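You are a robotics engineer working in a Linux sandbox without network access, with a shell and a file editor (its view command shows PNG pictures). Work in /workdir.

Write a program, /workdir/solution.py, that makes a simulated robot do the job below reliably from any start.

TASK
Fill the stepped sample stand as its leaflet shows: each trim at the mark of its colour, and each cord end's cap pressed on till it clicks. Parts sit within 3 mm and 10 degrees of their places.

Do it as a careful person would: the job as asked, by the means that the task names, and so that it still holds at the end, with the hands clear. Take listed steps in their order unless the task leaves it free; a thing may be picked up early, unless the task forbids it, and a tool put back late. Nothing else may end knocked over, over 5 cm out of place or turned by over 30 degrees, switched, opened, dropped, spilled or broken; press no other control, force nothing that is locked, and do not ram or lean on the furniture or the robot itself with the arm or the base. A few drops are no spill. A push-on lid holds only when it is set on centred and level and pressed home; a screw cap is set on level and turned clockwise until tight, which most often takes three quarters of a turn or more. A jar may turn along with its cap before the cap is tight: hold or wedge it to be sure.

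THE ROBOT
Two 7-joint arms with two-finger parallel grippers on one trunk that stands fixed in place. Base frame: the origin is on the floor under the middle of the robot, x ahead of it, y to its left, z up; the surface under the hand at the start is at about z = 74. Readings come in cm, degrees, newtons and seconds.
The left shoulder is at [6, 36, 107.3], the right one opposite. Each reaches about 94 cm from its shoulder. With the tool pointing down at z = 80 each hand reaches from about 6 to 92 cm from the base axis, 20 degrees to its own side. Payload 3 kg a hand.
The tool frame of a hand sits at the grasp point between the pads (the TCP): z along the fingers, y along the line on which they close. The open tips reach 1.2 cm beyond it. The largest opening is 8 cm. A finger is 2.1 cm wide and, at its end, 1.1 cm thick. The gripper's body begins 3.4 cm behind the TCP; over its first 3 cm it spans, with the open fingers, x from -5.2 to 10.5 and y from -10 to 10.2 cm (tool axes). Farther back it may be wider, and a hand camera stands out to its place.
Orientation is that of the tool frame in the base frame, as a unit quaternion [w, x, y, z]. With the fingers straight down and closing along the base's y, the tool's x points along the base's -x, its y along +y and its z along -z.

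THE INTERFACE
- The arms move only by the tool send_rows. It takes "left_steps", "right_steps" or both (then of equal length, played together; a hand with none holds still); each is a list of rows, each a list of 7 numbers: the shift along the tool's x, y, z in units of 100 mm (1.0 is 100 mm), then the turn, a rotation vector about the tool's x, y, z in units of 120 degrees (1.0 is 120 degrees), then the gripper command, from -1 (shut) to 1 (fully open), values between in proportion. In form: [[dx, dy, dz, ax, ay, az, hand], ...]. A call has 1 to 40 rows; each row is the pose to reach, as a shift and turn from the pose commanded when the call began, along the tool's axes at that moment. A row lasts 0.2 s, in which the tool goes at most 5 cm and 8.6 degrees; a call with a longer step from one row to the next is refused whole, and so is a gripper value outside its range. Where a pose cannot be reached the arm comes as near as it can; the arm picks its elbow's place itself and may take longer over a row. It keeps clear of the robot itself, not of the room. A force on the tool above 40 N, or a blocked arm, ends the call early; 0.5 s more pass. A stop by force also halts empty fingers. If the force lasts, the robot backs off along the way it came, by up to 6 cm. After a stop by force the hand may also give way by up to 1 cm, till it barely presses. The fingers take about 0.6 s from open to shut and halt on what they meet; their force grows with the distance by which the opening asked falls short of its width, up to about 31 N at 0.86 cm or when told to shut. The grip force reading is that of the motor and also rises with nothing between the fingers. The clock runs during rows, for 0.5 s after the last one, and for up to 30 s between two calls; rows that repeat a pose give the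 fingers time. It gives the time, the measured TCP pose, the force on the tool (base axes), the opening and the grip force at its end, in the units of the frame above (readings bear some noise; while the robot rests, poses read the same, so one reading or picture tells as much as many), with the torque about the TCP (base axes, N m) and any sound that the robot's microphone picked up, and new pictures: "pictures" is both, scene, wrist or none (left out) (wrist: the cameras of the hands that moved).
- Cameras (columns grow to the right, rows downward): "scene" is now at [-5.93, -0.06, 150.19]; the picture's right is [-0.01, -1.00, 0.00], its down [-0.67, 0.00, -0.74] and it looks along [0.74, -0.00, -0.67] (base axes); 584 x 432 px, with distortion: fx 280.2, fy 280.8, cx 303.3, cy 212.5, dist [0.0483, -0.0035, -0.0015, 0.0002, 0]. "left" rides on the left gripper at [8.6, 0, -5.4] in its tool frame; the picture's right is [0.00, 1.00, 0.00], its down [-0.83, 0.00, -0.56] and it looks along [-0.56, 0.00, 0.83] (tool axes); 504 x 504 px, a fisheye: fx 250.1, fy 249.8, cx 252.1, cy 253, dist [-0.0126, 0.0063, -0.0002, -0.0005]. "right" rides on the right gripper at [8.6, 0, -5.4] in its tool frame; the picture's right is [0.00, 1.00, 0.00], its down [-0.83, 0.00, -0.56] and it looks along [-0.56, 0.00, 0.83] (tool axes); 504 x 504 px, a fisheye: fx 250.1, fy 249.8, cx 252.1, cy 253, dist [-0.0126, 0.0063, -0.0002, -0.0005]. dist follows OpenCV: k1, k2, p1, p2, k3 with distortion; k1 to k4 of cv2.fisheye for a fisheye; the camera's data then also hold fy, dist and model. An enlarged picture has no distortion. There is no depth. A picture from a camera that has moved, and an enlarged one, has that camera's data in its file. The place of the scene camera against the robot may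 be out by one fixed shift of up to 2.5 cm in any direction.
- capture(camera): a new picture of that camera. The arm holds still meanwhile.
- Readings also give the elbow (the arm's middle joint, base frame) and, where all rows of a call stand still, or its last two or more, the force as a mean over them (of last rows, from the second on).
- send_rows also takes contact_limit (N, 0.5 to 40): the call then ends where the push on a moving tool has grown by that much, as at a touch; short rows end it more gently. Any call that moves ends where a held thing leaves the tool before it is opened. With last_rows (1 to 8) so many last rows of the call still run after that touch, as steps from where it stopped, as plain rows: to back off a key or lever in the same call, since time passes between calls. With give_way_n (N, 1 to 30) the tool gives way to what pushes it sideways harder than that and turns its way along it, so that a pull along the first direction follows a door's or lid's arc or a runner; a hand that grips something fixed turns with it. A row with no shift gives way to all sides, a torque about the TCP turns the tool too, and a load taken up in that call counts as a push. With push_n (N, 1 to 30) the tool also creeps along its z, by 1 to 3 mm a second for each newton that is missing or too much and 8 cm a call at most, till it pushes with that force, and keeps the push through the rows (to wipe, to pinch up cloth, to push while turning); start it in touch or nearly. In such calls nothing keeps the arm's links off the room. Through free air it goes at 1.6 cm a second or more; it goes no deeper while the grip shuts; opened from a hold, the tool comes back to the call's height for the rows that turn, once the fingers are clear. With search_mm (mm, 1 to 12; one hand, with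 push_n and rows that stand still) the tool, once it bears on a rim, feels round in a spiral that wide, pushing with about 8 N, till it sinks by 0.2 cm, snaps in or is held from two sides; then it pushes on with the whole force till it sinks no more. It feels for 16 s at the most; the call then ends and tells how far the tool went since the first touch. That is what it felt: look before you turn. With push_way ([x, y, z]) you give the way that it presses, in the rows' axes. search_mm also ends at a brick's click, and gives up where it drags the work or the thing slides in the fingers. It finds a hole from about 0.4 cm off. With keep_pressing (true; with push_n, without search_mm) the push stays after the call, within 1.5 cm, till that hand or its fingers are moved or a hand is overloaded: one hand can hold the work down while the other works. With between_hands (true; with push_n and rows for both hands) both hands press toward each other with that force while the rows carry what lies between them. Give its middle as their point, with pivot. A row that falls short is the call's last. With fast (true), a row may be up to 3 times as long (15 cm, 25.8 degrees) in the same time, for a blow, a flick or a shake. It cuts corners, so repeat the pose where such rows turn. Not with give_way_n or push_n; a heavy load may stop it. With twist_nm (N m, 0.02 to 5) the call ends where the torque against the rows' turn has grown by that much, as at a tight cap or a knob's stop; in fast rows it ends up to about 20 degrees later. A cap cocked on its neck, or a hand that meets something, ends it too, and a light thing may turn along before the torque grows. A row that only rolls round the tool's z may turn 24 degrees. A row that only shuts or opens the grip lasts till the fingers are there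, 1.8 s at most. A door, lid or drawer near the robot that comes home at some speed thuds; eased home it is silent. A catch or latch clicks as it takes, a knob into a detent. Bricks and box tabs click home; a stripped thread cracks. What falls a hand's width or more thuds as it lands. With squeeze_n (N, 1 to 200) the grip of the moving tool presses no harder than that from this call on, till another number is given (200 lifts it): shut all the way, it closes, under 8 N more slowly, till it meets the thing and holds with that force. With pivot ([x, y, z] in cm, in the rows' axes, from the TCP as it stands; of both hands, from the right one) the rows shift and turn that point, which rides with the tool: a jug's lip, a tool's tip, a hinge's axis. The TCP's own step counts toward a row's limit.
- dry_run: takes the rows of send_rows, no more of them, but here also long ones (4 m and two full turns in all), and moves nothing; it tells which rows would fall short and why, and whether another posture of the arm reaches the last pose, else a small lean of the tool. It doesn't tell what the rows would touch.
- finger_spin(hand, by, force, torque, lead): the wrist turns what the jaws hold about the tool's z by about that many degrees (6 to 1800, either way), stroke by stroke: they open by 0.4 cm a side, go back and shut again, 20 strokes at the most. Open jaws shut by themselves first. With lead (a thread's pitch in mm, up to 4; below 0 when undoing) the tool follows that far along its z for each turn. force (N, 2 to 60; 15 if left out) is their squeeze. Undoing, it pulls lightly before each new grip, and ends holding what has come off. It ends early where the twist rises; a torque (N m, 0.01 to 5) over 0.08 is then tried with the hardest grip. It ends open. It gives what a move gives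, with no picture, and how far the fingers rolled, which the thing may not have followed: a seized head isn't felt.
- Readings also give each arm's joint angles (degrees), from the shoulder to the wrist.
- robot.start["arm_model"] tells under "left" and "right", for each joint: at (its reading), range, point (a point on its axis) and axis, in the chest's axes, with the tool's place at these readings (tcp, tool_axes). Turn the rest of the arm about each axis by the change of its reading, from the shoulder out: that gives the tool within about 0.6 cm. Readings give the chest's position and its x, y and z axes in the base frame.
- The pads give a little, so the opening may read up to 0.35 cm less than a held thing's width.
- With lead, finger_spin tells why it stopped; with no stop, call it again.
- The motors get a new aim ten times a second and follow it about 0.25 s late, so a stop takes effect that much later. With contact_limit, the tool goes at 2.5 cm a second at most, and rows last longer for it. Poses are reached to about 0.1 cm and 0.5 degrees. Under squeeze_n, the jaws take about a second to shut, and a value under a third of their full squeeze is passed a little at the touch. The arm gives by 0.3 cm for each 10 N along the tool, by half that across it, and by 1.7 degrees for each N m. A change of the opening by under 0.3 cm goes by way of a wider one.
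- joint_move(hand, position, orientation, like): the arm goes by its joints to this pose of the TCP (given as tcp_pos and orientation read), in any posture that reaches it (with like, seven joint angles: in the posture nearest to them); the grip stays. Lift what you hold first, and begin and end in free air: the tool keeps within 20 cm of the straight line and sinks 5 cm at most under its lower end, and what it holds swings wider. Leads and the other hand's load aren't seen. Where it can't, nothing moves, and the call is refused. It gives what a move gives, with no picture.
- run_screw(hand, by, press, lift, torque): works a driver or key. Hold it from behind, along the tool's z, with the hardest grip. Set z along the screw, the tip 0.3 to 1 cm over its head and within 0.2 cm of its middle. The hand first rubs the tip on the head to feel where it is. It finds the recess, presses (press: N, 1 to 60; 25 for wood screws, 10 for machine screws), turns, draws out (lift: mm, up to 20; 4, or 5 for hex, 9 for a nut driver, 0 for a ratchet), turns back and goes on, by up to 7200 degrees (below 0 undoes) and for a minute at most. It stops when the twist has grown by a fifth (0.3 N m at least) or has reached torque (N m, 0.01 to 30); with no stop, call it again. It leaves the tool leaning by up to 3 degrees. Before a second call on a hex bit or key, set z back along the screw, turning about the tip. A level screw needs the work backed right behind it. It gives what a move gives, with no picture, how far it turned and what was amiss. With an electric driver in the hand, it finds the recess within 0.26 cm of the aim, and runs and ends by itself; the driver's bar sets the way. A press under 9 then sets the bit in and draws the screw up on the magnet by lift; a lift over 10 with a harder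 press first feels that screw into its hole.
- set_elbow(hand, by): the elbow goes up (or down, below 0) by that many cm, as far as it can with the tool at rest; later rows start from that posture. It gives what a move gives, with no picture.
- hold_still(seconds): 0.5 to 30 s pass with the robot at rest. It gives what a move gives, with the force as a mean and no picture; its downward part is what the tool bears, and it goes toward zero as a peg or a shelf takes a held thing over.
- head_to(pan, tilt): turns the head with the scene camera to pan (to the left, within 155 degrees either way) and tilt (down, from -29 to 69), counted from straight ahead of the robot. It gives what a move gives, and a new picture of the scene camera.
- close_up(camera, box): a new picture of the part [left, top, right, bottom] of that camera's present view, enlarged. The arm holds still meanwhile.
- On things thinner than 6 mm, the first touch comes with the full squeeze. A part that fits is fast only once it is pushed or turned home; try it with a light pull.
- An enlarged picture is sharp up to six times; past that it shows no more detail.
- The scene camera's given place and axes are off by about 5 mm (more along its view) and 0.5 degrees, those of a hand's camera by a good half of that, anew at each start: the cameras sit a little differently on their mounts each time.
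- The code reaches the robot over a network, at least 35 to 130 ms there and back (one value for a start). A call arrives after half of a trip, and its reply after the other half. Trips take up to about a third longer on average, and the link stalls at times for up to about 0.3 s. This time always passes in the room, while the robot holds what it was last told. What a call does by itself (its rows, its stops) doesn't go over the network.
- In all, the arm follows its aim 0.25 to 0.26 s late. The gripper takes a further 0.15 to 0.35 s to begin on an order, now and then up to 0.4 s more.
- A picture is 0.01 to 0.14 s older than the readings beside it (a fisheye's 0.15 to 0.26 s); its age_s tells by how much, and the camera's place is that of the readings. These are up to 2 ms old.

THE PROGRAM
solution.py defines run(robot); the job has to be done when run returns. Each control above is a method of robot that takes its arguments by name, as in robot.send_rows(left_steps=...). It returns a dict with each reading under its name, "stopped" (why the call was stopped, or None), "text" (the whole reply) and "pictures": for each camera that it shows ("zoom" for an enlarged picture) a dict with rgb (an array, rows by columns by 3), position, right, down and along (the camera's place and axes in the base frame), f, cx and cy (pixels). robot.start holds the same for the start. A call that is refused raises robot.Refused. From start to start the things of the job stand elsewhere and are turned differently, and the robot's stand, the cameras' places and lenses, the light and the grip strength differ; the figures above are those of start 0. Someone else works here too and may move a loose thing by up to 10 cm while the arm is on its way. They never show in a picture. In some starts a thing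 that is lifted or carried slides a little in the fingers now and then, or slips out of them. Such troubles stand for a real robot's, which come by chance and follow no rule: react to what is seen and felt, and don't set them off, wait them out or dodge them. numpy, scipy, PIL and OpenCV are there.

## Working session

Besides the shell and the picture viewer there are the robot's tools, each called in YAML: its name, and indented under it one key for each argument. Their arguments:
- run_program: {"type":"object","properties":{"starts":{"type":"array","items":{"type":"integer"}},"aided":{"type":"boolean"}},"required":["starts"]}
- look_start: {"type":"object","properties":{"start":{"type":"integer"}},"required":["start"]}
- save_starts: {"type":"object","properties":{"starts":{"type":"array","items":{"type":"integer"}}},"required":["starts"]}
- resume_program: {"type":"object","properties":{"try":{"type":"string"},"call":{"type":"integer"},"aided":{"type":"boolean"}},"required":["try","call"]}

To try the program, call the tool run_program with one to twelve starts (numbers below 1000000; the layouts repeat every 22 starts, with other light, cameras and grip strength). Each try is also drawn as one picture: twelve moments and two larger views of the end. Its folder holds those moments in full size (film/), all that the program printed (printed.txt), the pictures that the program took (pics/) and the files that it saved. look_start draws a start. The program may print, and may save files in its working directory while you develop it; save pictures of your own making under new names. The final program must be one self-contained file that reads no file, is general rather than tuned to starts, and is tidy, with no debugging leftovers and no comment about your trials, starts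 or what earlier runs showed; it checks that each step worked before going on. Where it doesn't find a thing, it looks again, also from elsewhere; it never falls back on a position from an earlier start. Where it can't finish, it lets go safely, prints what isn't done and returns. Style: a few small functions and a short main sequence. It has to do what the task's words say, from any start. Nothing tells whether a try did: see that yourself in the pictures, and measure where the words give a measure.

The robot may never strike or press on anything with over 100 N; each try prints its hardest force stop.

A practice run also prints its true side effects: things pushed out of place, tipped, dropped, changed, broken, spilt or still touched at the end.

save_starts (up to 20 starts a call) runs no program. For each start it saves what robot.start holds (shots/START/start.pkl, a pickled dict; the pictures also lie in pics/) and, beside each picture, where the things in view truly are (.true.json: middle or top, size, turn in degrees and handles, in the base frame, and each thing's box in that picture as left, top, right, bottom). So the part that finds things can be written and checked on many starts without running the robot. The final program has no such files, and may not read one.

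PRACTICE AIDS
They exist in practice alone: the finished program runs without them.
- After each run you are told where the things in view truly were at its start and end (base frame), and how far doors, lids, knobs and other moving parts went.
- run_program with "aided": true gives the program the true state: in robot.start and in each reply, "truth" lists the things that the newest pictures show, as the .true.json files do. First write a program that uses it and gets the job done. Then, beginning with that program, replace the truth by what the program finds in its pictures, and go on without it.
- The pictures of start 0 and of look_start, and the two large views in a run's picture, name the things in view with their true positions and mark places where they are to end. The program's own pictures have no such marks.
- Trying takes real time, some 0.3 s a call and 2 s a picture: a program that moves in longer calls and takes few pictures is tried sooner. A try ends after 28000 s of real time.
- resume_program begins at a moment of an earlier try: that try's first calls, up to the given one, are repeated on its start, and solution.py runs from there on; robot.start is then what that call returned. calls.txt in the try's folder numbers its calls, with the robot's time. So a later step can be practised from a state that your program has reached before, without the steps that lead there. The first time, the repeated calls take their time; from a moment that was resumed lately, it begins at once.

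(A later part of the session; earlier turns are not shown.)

run_program:
  starts: [23,24,25,26,27,28,29,30,31,32,33,34]
  aided: true

```text
start 23: the program ran to its end; ended at 813 s after 518 calls; force stops 0; side effects: none; picture: runs/023_start23/film.png
truly, at the start (base frame, cm): d-ring middle [67.9, 31.9, 76.2], turned -103.0 degrees; d-ring middle [79.8, 36.9, 76.3], turned -103.0 degrees; d-ring middle [83.1, 28.3, 76.4], turned -103.0 degrees; d-ring middle [69.7, 39.3, 76.6], turned -103.0 degrees; strap slider middle [78.1, 29.5, 76.3], turned -103.0 degrees; strap slider middle [74.8, 38.1, 76.3], turned -103.0 degrees; strap slider middle [84.9, 35.7, 76.3], turned -103.0 degrees; cord end bell middle [77.6, -31.5, 76.2], turned -83.0 degrees; cord end bell middle [76.3, -21.2, 76.2], turned -83.0 degrees; cord end bell middle [76.9, -26.4, 76.2], turned -83.0 degrees; cord bead middle [62.3, 5.5, 75.1], turned -104.0 degrees; cord bead middle [65.0, 12.2, 75.1], turned -71.0 degrees; cord bead middle [66.9, -4.5, 75.1], turned -93.0 degrees; cord end cap middle [70.6, -27.2, 75.8], turned -83.0 degrees; cord end cap middle [71.2, -32.3, 75.8], turned -83.0 degrees; cord end cap middle [69.9, -22.0, 75.8], turned -83.0 degrees
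truly, at the end (base frame, cm): d-ring middle [88.5, 12.9, 80.1], turned -90.0 degrees; d-ring middle [88.6, 6.5, 80.2], turned -90.0 degrees; d-ring middle [88.6, -0.5, 80.3], turned -90.0 degrees; d-ring middle [88.5, -8.1, 80.5], turned -90.0 degrees; strap slider middle [83.1, 10.9, 78.6], turned -90.0 degrees; strap slider middle [83.1, 2.5, 78.6], turned -90.0 degrees; strap slider middle [83.0, -6.4, 78.6], turned -90.0 degrees; cord end bell middle [77.2, 14.1, 76.9], turned -53.0 degrees; cord end bell middle [77.2, 9.4, 76.9], turned -81.0 degrees; cord end bell middle [77.2, 4.6, 76.9], turned -55.0 degrees; cord bead middle [77.1, -0.7, 76.7], turned -89.0 degrees; cord bead middle [77.1, -5.5, 76.7], turned -57.0 degrees; cord bead middle [77.1, -10.3, 76.7], turned -79.0 degrees; cord end cap middle [77.2, 14.1, 78.6], turned -70.0 degrees; cord end cap middle [77.2, 9.4, 78.6], turned -70.0 degrees; cord end cap middle [77.2, 4.6, 78.6], turned -84.0 degrees

start 24: the program ran to its end; ended at 762 s after 507 calls; force stops 0; side effects: none; picture: runs/023_start24/film.png
truly, at the start (base frame, cm): d-ring middle [60.2, 24.5, 76.2], turned -87.0 degrees; d-ring middle [70.2, 32.7, 76.3], turned -87.0 degrees; d-ring middle [75.8, 25.3, 76.4], turned -87.0 degrees; d-ring middle [59.9, 32.1, 76.6], turned -87.0 degrees; strap slider middle [70.6, 25.1, 76.3], turned -87.0 degrees; strap slider middle [65.1, 32.4, 76.3], turned -87.0 degrees; strap slider middle [75.4, 32.9, 76.3], turned -87.0 degrees; cord end bell middle [71.2, -30.5, 76.2], turned -108.0 degrees; cord end bell middle [74.4, -20.6, 76.2], turned -108.0 degrees; cord end bell middle [72.8, -25.5, 76.2], turned -108.0 degrees; cord bead middle [62.2, -4.5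, 75.1], turned -110.0 degrees; cord bead middle [65.3, 14.0, 75.1], turned -68.0 degrees; cord bead middle [65.0, 7.2, 75.1], turned -126.0 degrees; cord end cap middle [66.7, -23.6, 75.8], turned -108.0 degrees; cord end cap middle [65.1, -28.6, 75.8], turned -108.0 degrees; cord end cap middle [68.3, -18.7, 75.8], turned -108.0 degrees
truly, at the end (base frame, cm): d-ring middle [88.5, 12.9, 80.1], turned -90.0 degrees; d-ring middle [88.5, 6.4, 80.2], turned -90.0 degrees; d-ring middle [88.6, -0.6, 80.3], turned -90.0 degrees; d-ring middle [88.5, -8.2, 80.5], turned -90.0 degrees; strap slider middle [83.0, 10.9, 78.6], turned -90.0 degrees; strap slider middle [83.1, 2.4, 78.6], turned -90.0 degrees; strap slider middle [83.1, -6.6, 78.6], turned -90.0 degrees; cord end bell middle [77.1, 14.0, 76.9], turned -101.0 degrees; cord end bell middle [77.2, 9.3, 76.9], turned -76.0 degrees; cord end bell middle [77.2, 4.4, 76.9], turned -108.0 degrees; cord bead middle [77.2, -0.8, 76.7], turned -95.0 degrees; cord bead middle [77.1, -5.6, 76.7], turned -42.0 degrees; cord bead middle [77.1, -10.4, 76.7], turned -126.0 degrees; cord end cap middle [77.1, 14.0, 78.6], turned -110.0 degrees; cord end cap middle [77.2, 9.3, 78.6], turned -108.0 degrees; cord end cap middle [77.2, 4.4, 78.6], turned -101.0 degrees

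start 25: the program ran to its end; ended at 791 s after 543 calls; force stops 0; side effects: none; picture: runs/023_start25/film.png
truly, at the start (base frame, cm): d-ring middle [69.3, 34.7, 76.2], turned -120.0 degrees; d-ring middle [82.1, 36.0, 76.3], turned -120.0 degrees; d-ring middle [82.7, 26.8, 76.4], turned -120.0 degrees; d-ring middle [73.1, 41.3, 76.6], turned -120.0 degrees; strap slider middle [78.3, 29.4, 76.3], turned -120.0 degrees; strap slider middle [77.6, 38.6, 76.3], turned -120.0 degrees; strap slider middle [86.6, 33.4, 76.3], turned -120.0 degrees; cord end bell middle [82.2, -36.1, 76.2], turned -113.0 degrees; cord end bell middle [86.3, -26.6, 76.2], turned -113.0 degrees; cord end bell middle [84.3, -31.4, 76.2], turned -113.0 degrees; cord bead middle [65.4, -5.4, 75.1], turned -78.0 degrees; cord bead middle [67.3, 15.7, 75.1], turned -115.0 degrees; cord bead middle [66.1, -0.8, 75.1], turned -65.0 degrees; cord end cap middle [78.4, -28.8, 75.8], turned -113.0 degrees; cord end cap middle [76.3, -33.6, 75.8], turned -113.0 degrees; cord end cap middle [80.4, -24.1, 75.8], turned -113.0 degrees
truly, at the end (base frame, cm): d-ring middle [88.7, 12.8, 80.1], turned -91.0 degrees; d-ring middle [88.7, 6.3, 80.2], turned -90.0 degrees; d-ring middle [88.7, -0.7, 80.3], turned -91.0 degrees; d-ring middle [88.7, -8.3, 80.5], turned -90.0 degrees; strap slider middle [83.2, 10.8, 78.6], turned -90.0 degrees; strap slider middle [83.2, 2.4, 78.6], turned -90.0 degrees; strap slider middle [83.2, -6.6, 78.6], turned -90.0 degrees; cord end bell middle [77.3, 14.0, 76.9], turned -106.0 degrees; cord end bell middle [77.3, 9.2, 76.9], turned -79.0 degrees; cord end bell middle [77.3, 4.3, 76.9], turned -114.0 degrees; cord bead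 middle [77.3, -0.9, 76.7], turned -87.0 degrees; cord bead middle [77.3, -5.6, 76.7], turned -88.0 degrees; cord bead middle [77.3, -10.5, 76.7], turned -66.0 degrees; cord end cap middle [77.3, 14.0, 78.6], turned -91.0 degrees; cord end cap middle [77.3, 9.2, 78.6], turned -115.0 degrees; cord end cap middle [77.3, 4.3, 78.6], turned -107.0 degrees
orange bead: it is no longer where it was

start 26: the program ran to its end; ended at 773 s after 521 calls; force stops 0; side effects: none; picture: runs/023_start26/film.png
truly, at the start (base frame, cm): d-ring middle [64.7, 32.8, 76.2], turned -120.0 degrees; d-ring middle [77.5, 34.2, 76.3], turned -120.0 degrees; d-ring middle [78.2, 25.0, 76.4], turned -120.0 degrees; d-ring middle [68.5, 39.4, 76.6], turned -120.0 degrees; strap slider middle [73.7, 27.6, 76.3], turned -120.0 degrees; strap slider middle [73.0, 36.8, 76.3], turned -120.0 degrees; strap slider middle [82.0, 31.6, 76.3], turned -120.0 degrees; cord end bell middle [77.0, -27.8, 76.2], turned -89.0 degrees; cord end bell middle [76.8, -17.4, 76.2], turned -89.0 degrees; cord end bell middle [76.9, -22.6, 76.2], turned -89.0 degrees; cord bead middle [70.5, -10.3, 75.1], turned -116.0 degrees; cord bead middle [69.7, 12.5, 75.1], turned -98.0 degrees; cord bead middle [69.2, -4.5, 75.1], turned -65.0 degrees; cord end cap middle [70.5, -22.7, 75.8], turned -89.0 degrees; cord end cap middle [70.6, -27.9, 75.8], turned -89.0 degrees; cord end cap middle [70.4, -17.5, 75.8], turned -89.0 degrees
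truly, at the end (base frame, cm): d-ring middle [88.8, 12.8, 80.1], turned -90.0 degrees; d-ring middle [88.8, 6.4, 80.2], turned -90.0 degrees; d-ring middle [88.8, -0.6, 80.3], turned -90.0 degrees; d-ring middle [88.7, -8.2, 80.5], turned -91.0 degrees; strap slider middle [83.3, 10.9, 78.6], turned -90.0 degrees; strap slider middle [83.3, 2.5, 78.6], turned -90.0 degrees; strap slider middle [83.3, -6.6, 78.6], turned -90.0 degrees; cord end bell middle [77.4, 14.0, 76.9], turned -59.0 degrees; cord end bell middle [77.4, 9.2, 76.9], turned -89.0 degrees; cord end bell middle [77.4, 4.5, 76.9], turned -51.0 degrees; cord bead middle [77.4, -0.7, 76.7], turned -93.0 degrees; cord bead middle [77.4, -5.6, 76.7], turned -107.0 degrees; cord bead middle [77.3, -10.4, 76.7], turned -66.0 degrees; cord end cap middle [77.4, 14.0, 78.6], turned -82.0 degrees; cord end cap middle [77.4, 9.2, 78.6], turned -75.0 degrees; cord end cap middle [77.4, 4.5, 78.6], turned -90.0 degrees

start 27: the program ran to its end; ended at 847 s after 560 calls; force stops 0; side effects: none; picture: runs/023_start27/film.png
truly, at the start (base frame, cm): d-ring middle [69.6, 28.2, 76.2], turned -107.0 degrees; d-ring middle [81.7, 32.5, 76.3], turned -107.0 degrees; d-ring middle [84.5, 23.8, 76.4], turned -107.0 degrees; d-ring middle [71.7, 35.5, 76.6], turned -107.0 degrees; strap slider middle [79.6, 25.3, 76.3], turned -107.0 degrees; strap slider middle [76.7, 34.0, 76.3], turned -107.0 degrees; strap slider middle [86.7, 31.1, 76.3], turned -107.0 degrees; cord end bell middle [71.6, -27.8, 76.2], turned -77.0 degrees; cord end bell middle [69.3, -17.7, 76.2], turned -77.0 degrees; cord end bell middle [70.4, -22.7, 76.2], turned -77.0 degrees; cord bead middle [70.6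, -6.4, 75.1], turned -76.0 degrees; cord bead middle [70.3, 15.0, 75.1], turned -64.0 degrees; cord bead middle [69.5, 3.4, 75.1], turned -53.0 degrees; cord end cap middle [64.2, -24.2, 75.8], turned -77.0 degrees; cord end cap middle [65.4, -29.2, 75.8], turned -77.0 degrees; cord end cap middle [63.0, -19.1, 75.8], turned -77.0 degrees
truly, at the end (base frame, cm): d-ring middle [88.1, 13.1, 80.1], turned -90.0 degrees; d-ring middle [88.1, 6.7, 80.2], turned -90.0 degrees; d-ring middle [88.2, -0.2, 80.3], turned -90.0 degrees; d-ring middle [88.1, -7.8, 80.5], turned -90.0 degrees; strap slider middle [82.7, 11.2, 78.6], turned -90.0 degrees; strap slider middle [82.6, 2.7, 78.6], turned -90.0 degrees; strap slider middle [82.7, -6.3, 78.6], turned -90.0 degrees; cord end bell middle [76.8, 14.3, 76.9], turned -47.0 degrees; cord end bell middle [76.8, 9.6, 76.9], turned -77.0 degrees; cord end bell middle [76.8, 4.7, 76.9], turned -40.0 degrees; cord bead middle [76.7, -0.5, 76.7], turned -61.0 degrees; cord bead middle [76.8, -5.2, 76.7], turned -59.0 degrees; cord bead middle [76.8, -10.1, 76.7], turned -54.0 degrees; cord end cap middle [76.8, 14.3, 78.6], turned -69.0 degrees; cord end cap middle [76.8, 9.6, 78.6], turned -88.0 degrees; cord end cap middle [76.8, 4.7, 78.6], turned -98.0 degrees
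orange bead: it is no longer where it was

start 28: the program ran to its end; ended at 1078 s after 683 calls; force stops 0; side effects: none; picture: runs/023_start28/film.png
truly, at the start (base frame, cm): d-ring middle [68.6, 23.6, 76.2], turned -55.0 degrees; d-ring middle [72.9, 35.8, 76.3], turned -55.0 degrees; d-ring middle [81.5, 32.5, 76.4], turned -55.0 degrees; d-ring middle [64.3, 29.8, 76.6], turned -55.0 degrees; strap slider middle [77.2, 29.5, 76.3], turned -55.0 degrees; strap slider middle [68.6, 32.8, 76.3], turned -55.0 degrees; strap slider middle [77.1, 38.7, 76.3], turned -55.0 degrees; cord end bell middle [82.8, -31.0, 76.2], turned -121.0 degrees; cord end bell middle [88.2, -22.1, 76.2], turned -121.0 degrees; cord end bell middle [85.5, -26.6, 76.2], turned -121.0 degrees; cord bead middle [61.5, 1.4, 75.1], turned -125.0 degrees; cord bead middle [68.1, 15.1, 75.1], turned -61.0 degrees; cord bead middle [69.4, -7.5, 75.1], turned -109.0 degrees; cord end cap middle [80.0, -23.3, 75.8], turned -121.0 degrees; cord end cap middle [77.3, -27.8, 75.8], turned -121.0 degrees; cord end cap middle [82.7, -18.8, 75.8], turned -121.0 degrees
truly, at the end (base frame, cm): d-ring middle [88.7, 12.9, 80.1], turned -90.0 degrees; d-ring middle [88.7, 6.6, 80.2], turned -90.0 degrees; d-ring middle [88.7, -0.4, 80.3], turned -90.0 degrees; d-ring middle [88.7, -8.1, 80.5], turned -90.0 degrees; strap slider middle [83.2, 11.0, 78.6], turned -90.0 degrees; strap slider middle [83.2, 2.5, 78.6], turned -89.0 degrees; strap slider middle [83.2, -6.4, 78.6], turned -90.0 degrees; cord end bell middle [77.3, 14.2, 76.9], turned -105.0 degrees; cord end bell middle [77.3, 9.4, 76.9], turned -99.0 degrees; cord end bell middle [77.3, 4.6, 76.9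], turned -108.0 degrees; cord bead middle [77.3, -0.6, 76.7], turned -110.0 degrees; cord bead middle [77.3, -5.4, 76.7], turned -46.0 degrees; cord bead middle [77.3, -10.3, 76.7], turned -94.0 degrees; cord end cap middle [77.3, 14.2, 78.6], turned -99.0 degrees; cord end cap middle [77.3, 9.4, 78.6], turned -121.0 degrees; cord end cap middle [77.3, 4.6, 78.6], turned -112.0 degrees
blue D-ring: stopped in row 12 (left hand): the held thing left the tool; the commanded pose is now the measured one
blue D-ring: stopped in row 6 (left hand): the held thing left the tool; the commanded pose is now the measured one

start 29: the program ran to its end; ended at 958 s after 616 calls; force stops 0; side effects: none; picture: runs/023_start29/film.png
truly, at the start (base frame, cm): d-ring middle [70.0, 23.6, 76.2], turned -73.0 degrees; d-ring middle [77.7, 33.9, 76.3], turned -73.0 degrees; d-ring middle [84.9, 28.1, 76.4], turned -73.0 degrees; d-ring middle [67.8, 30.9, 76.6], turned -73.0 degrees; strap slider middle [79.9, 26.6, 76.3], turned -73.0 degrees; strap slider middle [72.7, 32.4, 76.3], turned -73.0 degrees; strap slider middle [82.7, 35.4, 76.3], turned -73.0 degrees; cord end bell middle [85.0, -30.2, 76.2], turned -96.0 degrees; cord end bell middle [86.1, -19.8, 76.2], turned -96.0 degrees; cord end bell middle [85.5, -25.0, 76.2], turned -96.0 degrees; cord bead middle [67.7, -4.0, 75.1], turned -118.0 degrees; cord bead middle [68.6, 13.1, 75.1], turned -66.0 degrees; cord bead middle [70.5, 1.5, 75.1], turned -114.0 degrees; cord end cap middle [79.2, -24.3, 75.8], turned -96.0 degrees; cord end cap middle [78.6, -29.5, 75.8], turned -96.0 degrees; cord end cap middle [79.7, -19.1, 75.8], turned -96.0 degrees
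truly, at the end (base frame, cm): d-ring middle [88.7, 12.8, 80.1], turned -90.0 degrees; d-ring middle [88.7, 6.4, 80.2], turned -90.0 degrees; d-ring middle [88.7, -0.7, 80.3], turned -90.0 degrees; d-ring middle [88.7, -8.3, 80.5], turned -90.0 degrees; strap slider middle [83.2, 10.7, 78.6], turned -90.0 degrees; strap slider middle [83.2, 2.3, 78.6], turned -90.0 degrees; strap slider middle [83.2, -6.6, 78.6], turned -90.0 degrees; cord end bell middle [77.3, 13.9, 76.9], turned -74.0 degrees; cord end bell middle [77.2, 9.2, 76.9], turned -73.0 degrees; cord end bell middle [77.3, 4.3, 76.9], turned -96.0 degrees; cord bead middle [77.3, -0.8, 76.7], turned -104.0 degrees; cord bead middle [77.3, -5.6, 76.7], turned -51.0 degrees; cord bead middle [77.4, -10.5, 76.7], turned -98.0 degrees; cord end cap middle [77.3, 13.9, 78.6], turned -70.0 degrees; cord end cap middle [77.2, 9.2, 78.6], turned -94.0 degrees; cord end cap middle [77.3, 4.3, 78.6], turned -88.0 degrees
red cap: it does not go in

start 30: the program ran to its end; ended at 832 s after 527 calls; force stops 0; side effects: none; picture: runs/023_start30/film.png
truly, at the start (base frame, cm): d-ring middle [69.0, 25.3, 76.2], turned -80.0 degrees; d-ring middle [77.9, 34.7, 76.3], turned -80.0 degrees; d-ring middle [84.4, 28.1, 76.4], turned -80.0 degrees; d-ring middle [67.6, 32.8, 76.6], turned -80.0 degrees; strap slider middle [79.2, 27.2, 76.3], turned -80.0 degrees; strap slider middle [72.8, 33.7, 76.3], turned -80.0 degrees; strap slider middle [83.0, 35.6, 76.3], turned -80.0 degrees; cord end bell middle [85.7, -30.6, 76.2], turned -62.0 degrees; cord end bell middle [80.8, -21.4, 76.2], turned -62.0 degrees; cord end bell middle [83.3, -26.0, 76.2], turned -62.0 degrees;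 cord bead middle [63.0, -0.5, 75.1], turned -62.0 degrees; cord bead middle [71.3, 17.5, 75.1], turned -96.0 degrees; cord bead middle [69.8, -2.1, 75.1], turned -89.0 degrees; cord end cap middle [77.6, -29.0, 75.8], turned -62.0 degrees; cord end cap middle [80.0, -33.6, 75.8], turned -62.0 degrees; cord end cap middle [75.2, -24.4, 75.8], turned -62.0 degrees
truly, at the end (base frame, cm): d-ring middle [88.0, 12.2, 80.1], turned -92.0 degrees; d-ring middle [87.9, 5.8, 80.2], turned -91.0 degrees; d-ring middle [87.7, -1.2, 80.3], turned -91.0 degrees; d-ring middle [87.6, -8.8, 80.5], turned -91.0 degrees; strap slider middle [82.4, 10.2, 78.6], turned -91.0 degrees; strap slider middle [82.3, 1.9, 78.6], turned -92.0 degrees; strap slider middle [82.2, -7.1, 78.6], turned -91.0 degrees; cord end bell middle [76.6, 13.6, 76.9], turned -33.0 degrees; cord end bell middle [76.5, 8.8, 76.9], turned -64.0 degrees; cord end bell middle [76.5, 4.0, 76.9], turned -48.0 degrees; cord bead middle [76.3, -1.2, 76.7], turned -48.0 degrees; cord bead middle [76.3, -6.0, 76.7], turned -68.0 degrees; cord bead middle [76.2, -10.8, 76.7], turned -90.0 degrees; cord end cap middle [76.6, 13.6, 78.6], turned -48.0 degrees; cord end cap middle [76.5, 8.8, 78.6], turned -48.0 degrees; cord end cap middle [76.5, 4.0, 78.6], turned -61.0 degrees

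start 31: the program ran to its end; ended at 999 s after 780 calls; force stops 0; side effects: none; picture: runs/023_start31/film.png
truly, at the start (base frame, cm): d-ring middle [60.5, 28.2, 76.2], turned -99.0 degrees; d-ring middle [71.9, 34.1, 76.3], turned -99.0 degrees; d-ring middle [75.9, 25.8, 76.4], turned -99.0 degrees; d-ring middle [61.7, 35.7, 76.6], turned -99.0 degrees; strap slider middle [70.7, 26.6, 76.3], turned -99.0 degrees; strap slider middle [66.8, 34.9, 76.3], turned -99.0 degrees; strap slider middle [77.1, 33.3, 76.3], turned -99.0 degrees; cord end bell middle [83.9, -31.6, 76.2], turned -118.0 degrees; cord end bell middle [88.8, -22.4, 76.2], turned -118.0 degrees; cord end bell middle [86.4, -27.0, 76.2], turned -118.0 degrees; cord bead middle [66.2, -10.1, 75.1], turned -57.0 degrees; cord bead middle [65.5, 7.6, 75.1], turned -129.0 degrees; cord bead middle [65.0, 0.1, 75.1], turned -76.0 degrees; cord end cap middle [80.7, -24.0, 75.8], turned -118.0 degrees; cord end cap middle [78.3, -28.6, 75.8], turned -118.0 degrees; cord end cap middle [83.2, -19.4, 75.8], turned -118.0 degrees
truly, at the end (base frame, cm): d-ring middle [88.5, 12.8, 80.1], turned -90.0 degrees; d-ring middle [88.6, 6.4, 80.2], turned -90.0 degrees; d-ring middle [88.5, -0.6, 80.3], turned -90.0 degrees; d-ring middle [88.5, -8.2, 80.5], turned -90.0 degrees; strap slider middle [83.0, 10.8, 78.6], turned -90.0 degrees; strap slider middle [83.0, 2.4, 78.6], turned -90.0 degrees; strap slider middle [83.1, -6.6, 78.6], turned -90.0 degrees; cord end bell middle [77.1, 14.0, 76.9], turned -111.0 degrees; cord end bell middle [77.2, 9.2, 76.9], turned -88.0 degrees; cord end bell middle [77.2, 4.4, 76.9], turned -117.0 degrees; cord bead middle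 [77.2, -0.8, 76.7], turned -33.0 degrees; cord bead middle [77.1, -5.6, 76.7], turned -147.0 degrees; cord bead middle [77.2, -10.4, 76.7], turned -76.0 degrees; cord end cap middle [77.1, 14.0, 78.6], turned -96.0 degrees; cord end cap middle [77.2, 9.2, 78.6], turned -118.0 degrees; cord end cap middle [77.2, 4.4, 78.6], turned -117.0 degrees
green bead: it is no longer where it was
red cap: it did not stay in its place
red cap: it is not to be seen
Not in place: red cap

start 32: the program ran to its end; ended at 831 s after 522 calls; force stops 0; side effects: none; picture: runs/023_start32/film.png
truly, at the start (base frame, cm): d-ring middle [67.5, 25.9, 76.2], turned -86.0 degrees; d-ring middle [77.4, 34.2, 76.3], turned -86.0 degrees; d-ring middle [83.1, 26.9, 76.4], turned -86.0 degrees; d-ring middle [67.0, 33.5, 76.6], turned -86.0 degrees; strap slider middle [77.9, 26.6, 76.3], turned -86.0 degrees; strap slider middle [72.2, 33.8, 76.3], turned -86.0 degrees; strap slider middle [82.5, 34.5, 76.3], turned -86.0 degrees; cord end bell middle [78.3, -30.5, 76.2], turned -60.0 degrees; cord end bell middle [73.1, -21.5, 76.2], turned -60.0 degrees; cord end bell middle [75.7, -26.0, 76.2], turned -60.0 degrees; cord bead middle [69.0, -8.0, 75.1], turned -66.0 degrees; cord bead middle [64.6, 11.5, 75.1], turned -117.0 degrees; cord bead middle [69.8, 10.1, 75.1], turned -64.0 degrees; cord end cap middle [70.2, -29.2, 75.8], turned -60.0 degrees; cord end cap middle [72.8, -33.7, 75.8], turned -60.0 degrees; cord end cap middle [67.6, -24.7, 75.8], turned -60.0 degrees
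truly, at the end (base frame, cm): d-ring middle [88.6, 12.7, 80.1], turned -90.0 degrees; d-ring middle [88.6, 6.3, 80.2], turned -90.0 degrees; d-ring middle [88.6, -0.7, 80.3], turned -90.0 degrees; d-ring middle [88.6, -8.2, 80.5], turned -90.0 degrees; strap slider middle [83.2, 10.7, 78.6], turned -90.0 degrees; strap slider middle [83.1, 2.4, 78.6], turned -90.0 degrees; strap slider middle [83.1, -6.6, 78.6], turned -90.0 degrees; cord end bell middle [77.2, 14.0, 76.9], turned -30.0 degrees; cord end bell middle [77.3, 9.1, 76.9], turned -60.0 degrees; cord end bell middle [77.3, 4.3, 76.9], turned -37.0 degrees; cord bead middle [77.2, -0.9, 76.7], turned -44.0 degrees; cord bead middle [77.2, -5.7, 76.7], turned -116.0 degrees; cord bead middle [77.2, -10.4, 76.7], turned -49.0 degrees; cord end cap middle [77.2, 14.0, 78.6], turned -53.0 degrees; cord end cap middle [77.3, 9.1, 78.6], turned -45.0 degrees; cord end cap middle [77.3, 4.3, 78.6], turned -61.0 degrees

start 33: the program ran to its end; ended at 762 s after 502 calls; force stops 0; side effects: none; picture: runs/023_start33/film.png
truly, at the start (base frame, cm): d-ring middle [62.6, 23.9, 76.2], turned -77.0 degrees; d-ring middle [71.1, 33.6, 76.3], turned -77.0 degrees; d-ring middle [77.9, 27.3, 76.4], turned -77.0 degrees; d-ring middle [61.0, 31.3, 76.6], turned -77.0 degrees; strap slider middle [72.8, 26.2, 76.3], turned -77.0 degrees; strap slider middle [66.0, 32.5, 76.3], turned -77.0 degrees; strap slider middle [76.2, 34.8, 76.3], turned -77.0 degrees; cord end bell middle [82.8, -29.2, 76.2], turned -72.0 degrees; cord end bell middle [79.6, -19.3, 76.2], turned -72.0 degrees; cord end bell middle [81.2, -24.2, 76.2], turned -72.0 degrees; cord bead middle [63.7, -4.4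, 75.1], turned -112.0 degrees; cord bead middle [69.0, 11.1, 75.1], turned -113.0 degrees; cord bead middle [66.8, 0.2, 75.1], turned -105.0 degrees; cord end cap middle [75.1, -26.2, 75.8], turned -72.0 degrees; cord end cap middle [76.7, -31.2, 75.8], turned -72.0 degrees; cord end cap middle [73.5, -21.3, 75.8], turned -72.0 degrees
truly, at the end (base frame, cm): d-ring middle [88.8, 12.7, 80.1], turned -90.0 degrees; d-ring middle [88.7, 6.4, 80.2], turned -89.0 degrees; d-ring middle [88.7, -0.6, 80.3], turned -90.0 degrees; d-ring middle [88.7, -8.2, 80.5], turned -90.0 degrees; strap slider middle [83.2, 10.8, 78.6], turned -90.0 degrees; strap slider middle [83.2, 2.4, 78.6], turned -90.0 degrees; strap slider middle [83.2, -6.6, 78.6], turned -90.0 degrees; cord end bell middle [77.3, 14.0, 76.9], turned -41.0 degrees; cord end bell middle [77.3, 9.2, 76.9], turned -65.0 degrees; cord end bell middle [77.4, 4.4, 76.9], turned -56.0 degrees; cord bead middle [77.3, -0.8, 76.7], turned -97.0 degrees; cord bead middle [77.3, -5.6, 76.7], turned -83.0 degrees; cord bead middle [77.3, -10.3, 76.7], turned -106.0 degrees; cord end cap middle [77.3, 14.0, 78.6], turned -63.0 degrees; cord end cap middle [77.3, 9.2, 78.6], turned -56.0 degrees; cord end cap middle [77.4, 4.4, 78.6], turned -71.0 degrees

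start 34: the program ran to its end; ended at 849 s after 549 calls; force stops 0; side effects: none; picture: runs/023_start34/film.png
truly, at the start (base frame, cm): d-ring middle [68.6, 30.3, 76.2], turned -95.0 degrees; d-ring middle [79.7, 36.9, 76.3], turned -95.0 degrees; d-ring middle [84.1, 28.9, 76.4], turned -95.0 degrees; d-ring middle [69.3, 37.9, 76.6], turned -95.0 degrees; strap slider middle [78.9, 29.3, 76.3], turned -95.0 degrees; strap slider middle [74.5, 37.4, 76.3], turned -95.0 degrees; strap slider middle [84.8, 36.4, 76.3], turned -95.0 degrees; cord end bell middle [84.4, -32.6, 76.2], turned -85.0 degrees; cord end bell middle [83.5, -22.2, 76.2], turned -85.0 degrees; cord end bell middle [84.0, -27.4, 76.2], turned -85.0 degrees; cord bead middle [71.3, -16.5, 75.1], turned -104.0 degrees; cord bead middle [69.6, -2.3, 75.1], turned -70.0 degrees; cord bead middle [66.4, 8.0, 75.1], turned -63.0 degrees; cord end cap middle [77.6, -27.9, 75.8], turned -85.0 degrees; cord end cap middle [78.0, -33.1, 75.8], turned -85.0 degrees; cord end cap middle [77.2, -22.7, 75.8], turned -85.0 degrees
truly, at the end (base frame, cm): d-ring middle [88.5, 12.6, 80.1], turned -91.0 degrees; d-ring middle [88.4, 6.3, 80.2], turned -91.0 degrees; d-ring middle [88.4, -0.7, 80.3], turned -91.0 degrees; d-ring middle [88.3, -8.4, 80.5], turned -90.0 degrees; strap slider middle [83.0, 10.6, 78.6], turned -91.0 degrees; strap slider middle [82.9, 2.2, 78.6], turned -91.0 degrees; strap slider middle [82.8, -6.7, 78.6], turned -90.0 degrees; cord end bell middle [77.1, 14.0, 76.9], turned -55.0 degrees; cord end bell middle [77.1, 9.1, 76.9], turned -86.0 degrees; cord end bell middle [77.0, 4.4, 76.9], turned -57.0 degrees; cord bead middle [76.9,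 -0.8, 76.7], turned -82.0 degrees; cord bead middle [76.9, -5.7, 76.7], turned -79.0 degrees; cord bead middle [76.9, -10.5, 76.7], turned -64.0 degrees; cord end cap middle [77.1, 14.0, 78.6], turned -63.0 degrees; cord end cap middle [77.1, 9.1, 78.6], turned -94.0 degrees; cord end cap middle [77.0, 4.4, 78.6], turned -86.0 degrees
red cap: the fingers did not get round it
```

```bash
cd /workdir && python3 dev/summ.py 'runs/023_*' | sed 's/  */ /g; s/\[ /[/g; s/ \]/]/g' | cut -c1-150 | head -120; grep -c "UNWIND" runs/023_*/dbg.txt | tr '\n' ' '; grep -h "no go.*reach\|no go.*short\|OFF" runs/023_*/dbg.txt | sed 's/  */ /g; s/\[ /[/g; s/ \]/]/g' | cut -c1-170 | head -20
```

```text
023_start23 lowers 18 searches 0 #518 end t 812.8 real 1209
 #182 stand NOT SEEN
023_start24 lowers 17 searches 2 #507 end t 761.7 real 1221
 #121 stand NOT SEEN
 #168 stand NOT SEEN
023_start25 lowers 18 searches 3 #543 end t 791.4 real 1297
 #183 stand NOT SEEN
 #449 look orange bead sc 0.00 d [-0.03 0.01 0.] [0. 0. 0.] at [67.35 
 #449 shift TROUBLE it is no longer where it was
 #521 look red cap sc 0.52 d [-0.04 0.05 0.] [0. 0. -0.] at [77.3 14.
 #543 NOTE []
023_start26 lowers 18 searches 1 #521 end t 772.8 real 1233
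 #184 stand NOT SEEN
023_start27 lowers 18 searches 2 #560 end t 847.0 real 1284
 #97 stand [-0.22 0.36 -0.] -0.66 13
 #184 stand NOT SEEN
 #430 look orange bead sc 0.00 d [-0.01 -0. 0.] [0. 0. 0.] at [70.33 1
 #430 shift TROUBLE it is no longer where it was
 #560 NOTE []
023_start28 lowers 16 searches 1 #683 end t 1077.9 real 1594
 #67 stand NOT SEEN
 #138 shift TROUBLE stopped in row 12 (left hand): the held thing left the tool; the commanded pose is now the 
 #231 shift TROUBLE stopped in row 6 (left hand): the held thing left the tool; the commanded pose is now the m
 #306 blue D-ring held sc 0.86 d [0.02 -0.08 -0.] [-0.4 -1.6 -0.1] true [0.01 0.02 -0.14] tilt 1 yaw 0.0
 #343 stand NOT SEEN
 #683 NOTE []
023_start29 lowers 24 searches 5 #616 end t 957.6 real 1427
 #181 stand NOT SEEN
 #366 red cap held sc 0.90 d [0.01 0.05 0.] [-0. 0. -0.] true [0.08 -0.04 0.4] tilt 3 yaw 18.0
 #370 red cap stuck [0.07 -0.02 -0.34]
 #379 red cap stuck [0.12 0.09 -0.13]
 #388 red cap stuck [0.03 0.04 -0.06]
 #397 red cap stuck [-0.04 -0.01 -0.04]
 #406 red cap stuck [0.19 0.12 0.]
 #415 red cap stuck [0.05 0.01 -0.01]
 #421 shift TROUBLE it does not go in
 #616 NOTE []
023_start30 lowers 18 searches 3 #527 end t 831.6 real 1281
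 #183 stand NOT SEEN
 #193 stand [-0.5 -0.3 0.01] -0.89 10
023_start31 lowers 18 searches 3 #780 end t 998.8 real 1572
 #111 stand NOT SEEN
 #182 stand NOT SEEN
 #435 orange bead held sc 0.78 d [0.07 0.06 -0.] [-0.2 -0. -0.] true [-0.03 0.07 0.15] tilt 1 yaw -47.0
 #448 look green bead sc 0.00 d [-0.06 -0.01 0.] [0. 0. 0.] at [66.09 
 #448 shift TROUBLE it is no longer where it was
 #524 look red cap sc 0.28 d [0. 0.01 0.] [0. 0. -0.] at [77.11 14.04
 #528 look blue cap sc 0.59 d [0.04 -0. 0.] [0. 0. 0.] at [77.14 9.3 
 #780 NOTE []
023_start32 lowers 18 searches 4 #522 end t 831.0 real 1263
 #135 stand NOT SEEN
 #182 stand NOT SEEN
023_start33 lowers 17 searches 3 #502 end t 762.2 real 1204
 #67 stand NOT SEEN
 #160 stand NOT SEEN
023_start34 lowers 18 searches 2 #549 end t 848.9 real 1286
 #183 stand NOT SEEN
 #363 shift TROUBLE the fingers did not get round it
 #416 red cap held sc 0.93 d [-0.03 0.09 0.] [-0.1 -0. -0.] true [0.12 -0.02 0.38] tilt 2 yaw 27.0
 #549 NOTE []
grip err D-ring [0.01 -0. -0.]±[0.05 0.05 0.06]; slider [0. 0.01 -0.01]±[0.05 0.05 0.05]; bell [-0. 0.01 -0.01]±[0.05 0.06 0.05]; cap [0.01 0.01 -0.01
lower D-ring [-0.08 -0. -0.06 0.21]±[0.13 0.1 0.09]; slider [-0.06 -0.01 -0.06 0.19]±[0.06 0.04 0.05]; bell [-0.04 -0.03 -0.08 0.17]±[0.09 0.07 0.07];
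held true-fit D-ring [0.06 0.02 0.17]±[0.06 0.04 0.08]; slider [0.05 0.03 0.12]±[0.05 0.05 0.05]; bell [0.04 0.01 0.2]±[0.07 0.06 0.04]; cap [0.06 -0.
runs/023_start23/dbg.txt:0 runs/023_start24/dbg.txt:0 runs/023_start25/dbg.txt:0 runs/023_start26/dbg.txt:0 runs/023_start27/dbg.txt:0 runs/023_start28/dbg.txt:8 runs/023_start29/dbg.txt:0 runs/023_start30/dbg.txt:0 runs/023_start31/dbg.txt:0 runs/023_start32/dbg.txt:0 runs/023_start33/dbg.txt:0 runs/023_start34/dbg.txt:0 #100 OFF left [0.96 0.22 -0.01] [-0.01 -0.61 0.7] [31 10 -37 133 25 20 -208] []
#497 OFF left [0.72 0.08 -0.51] [0.51 -0.21 -0.04] [42 50 -12 92 -81 15 -66] []
#190 OFF right [-0.29 0.31 -0.71] [0.31 -0.51 -0.36] [28 71 -12 52 -56 15 -99] []
#260 OFF left [0.14 -0.04 -0.98] [-0.26 0.49 0.52] [32 50 1 84 -44 24 -110] []
```

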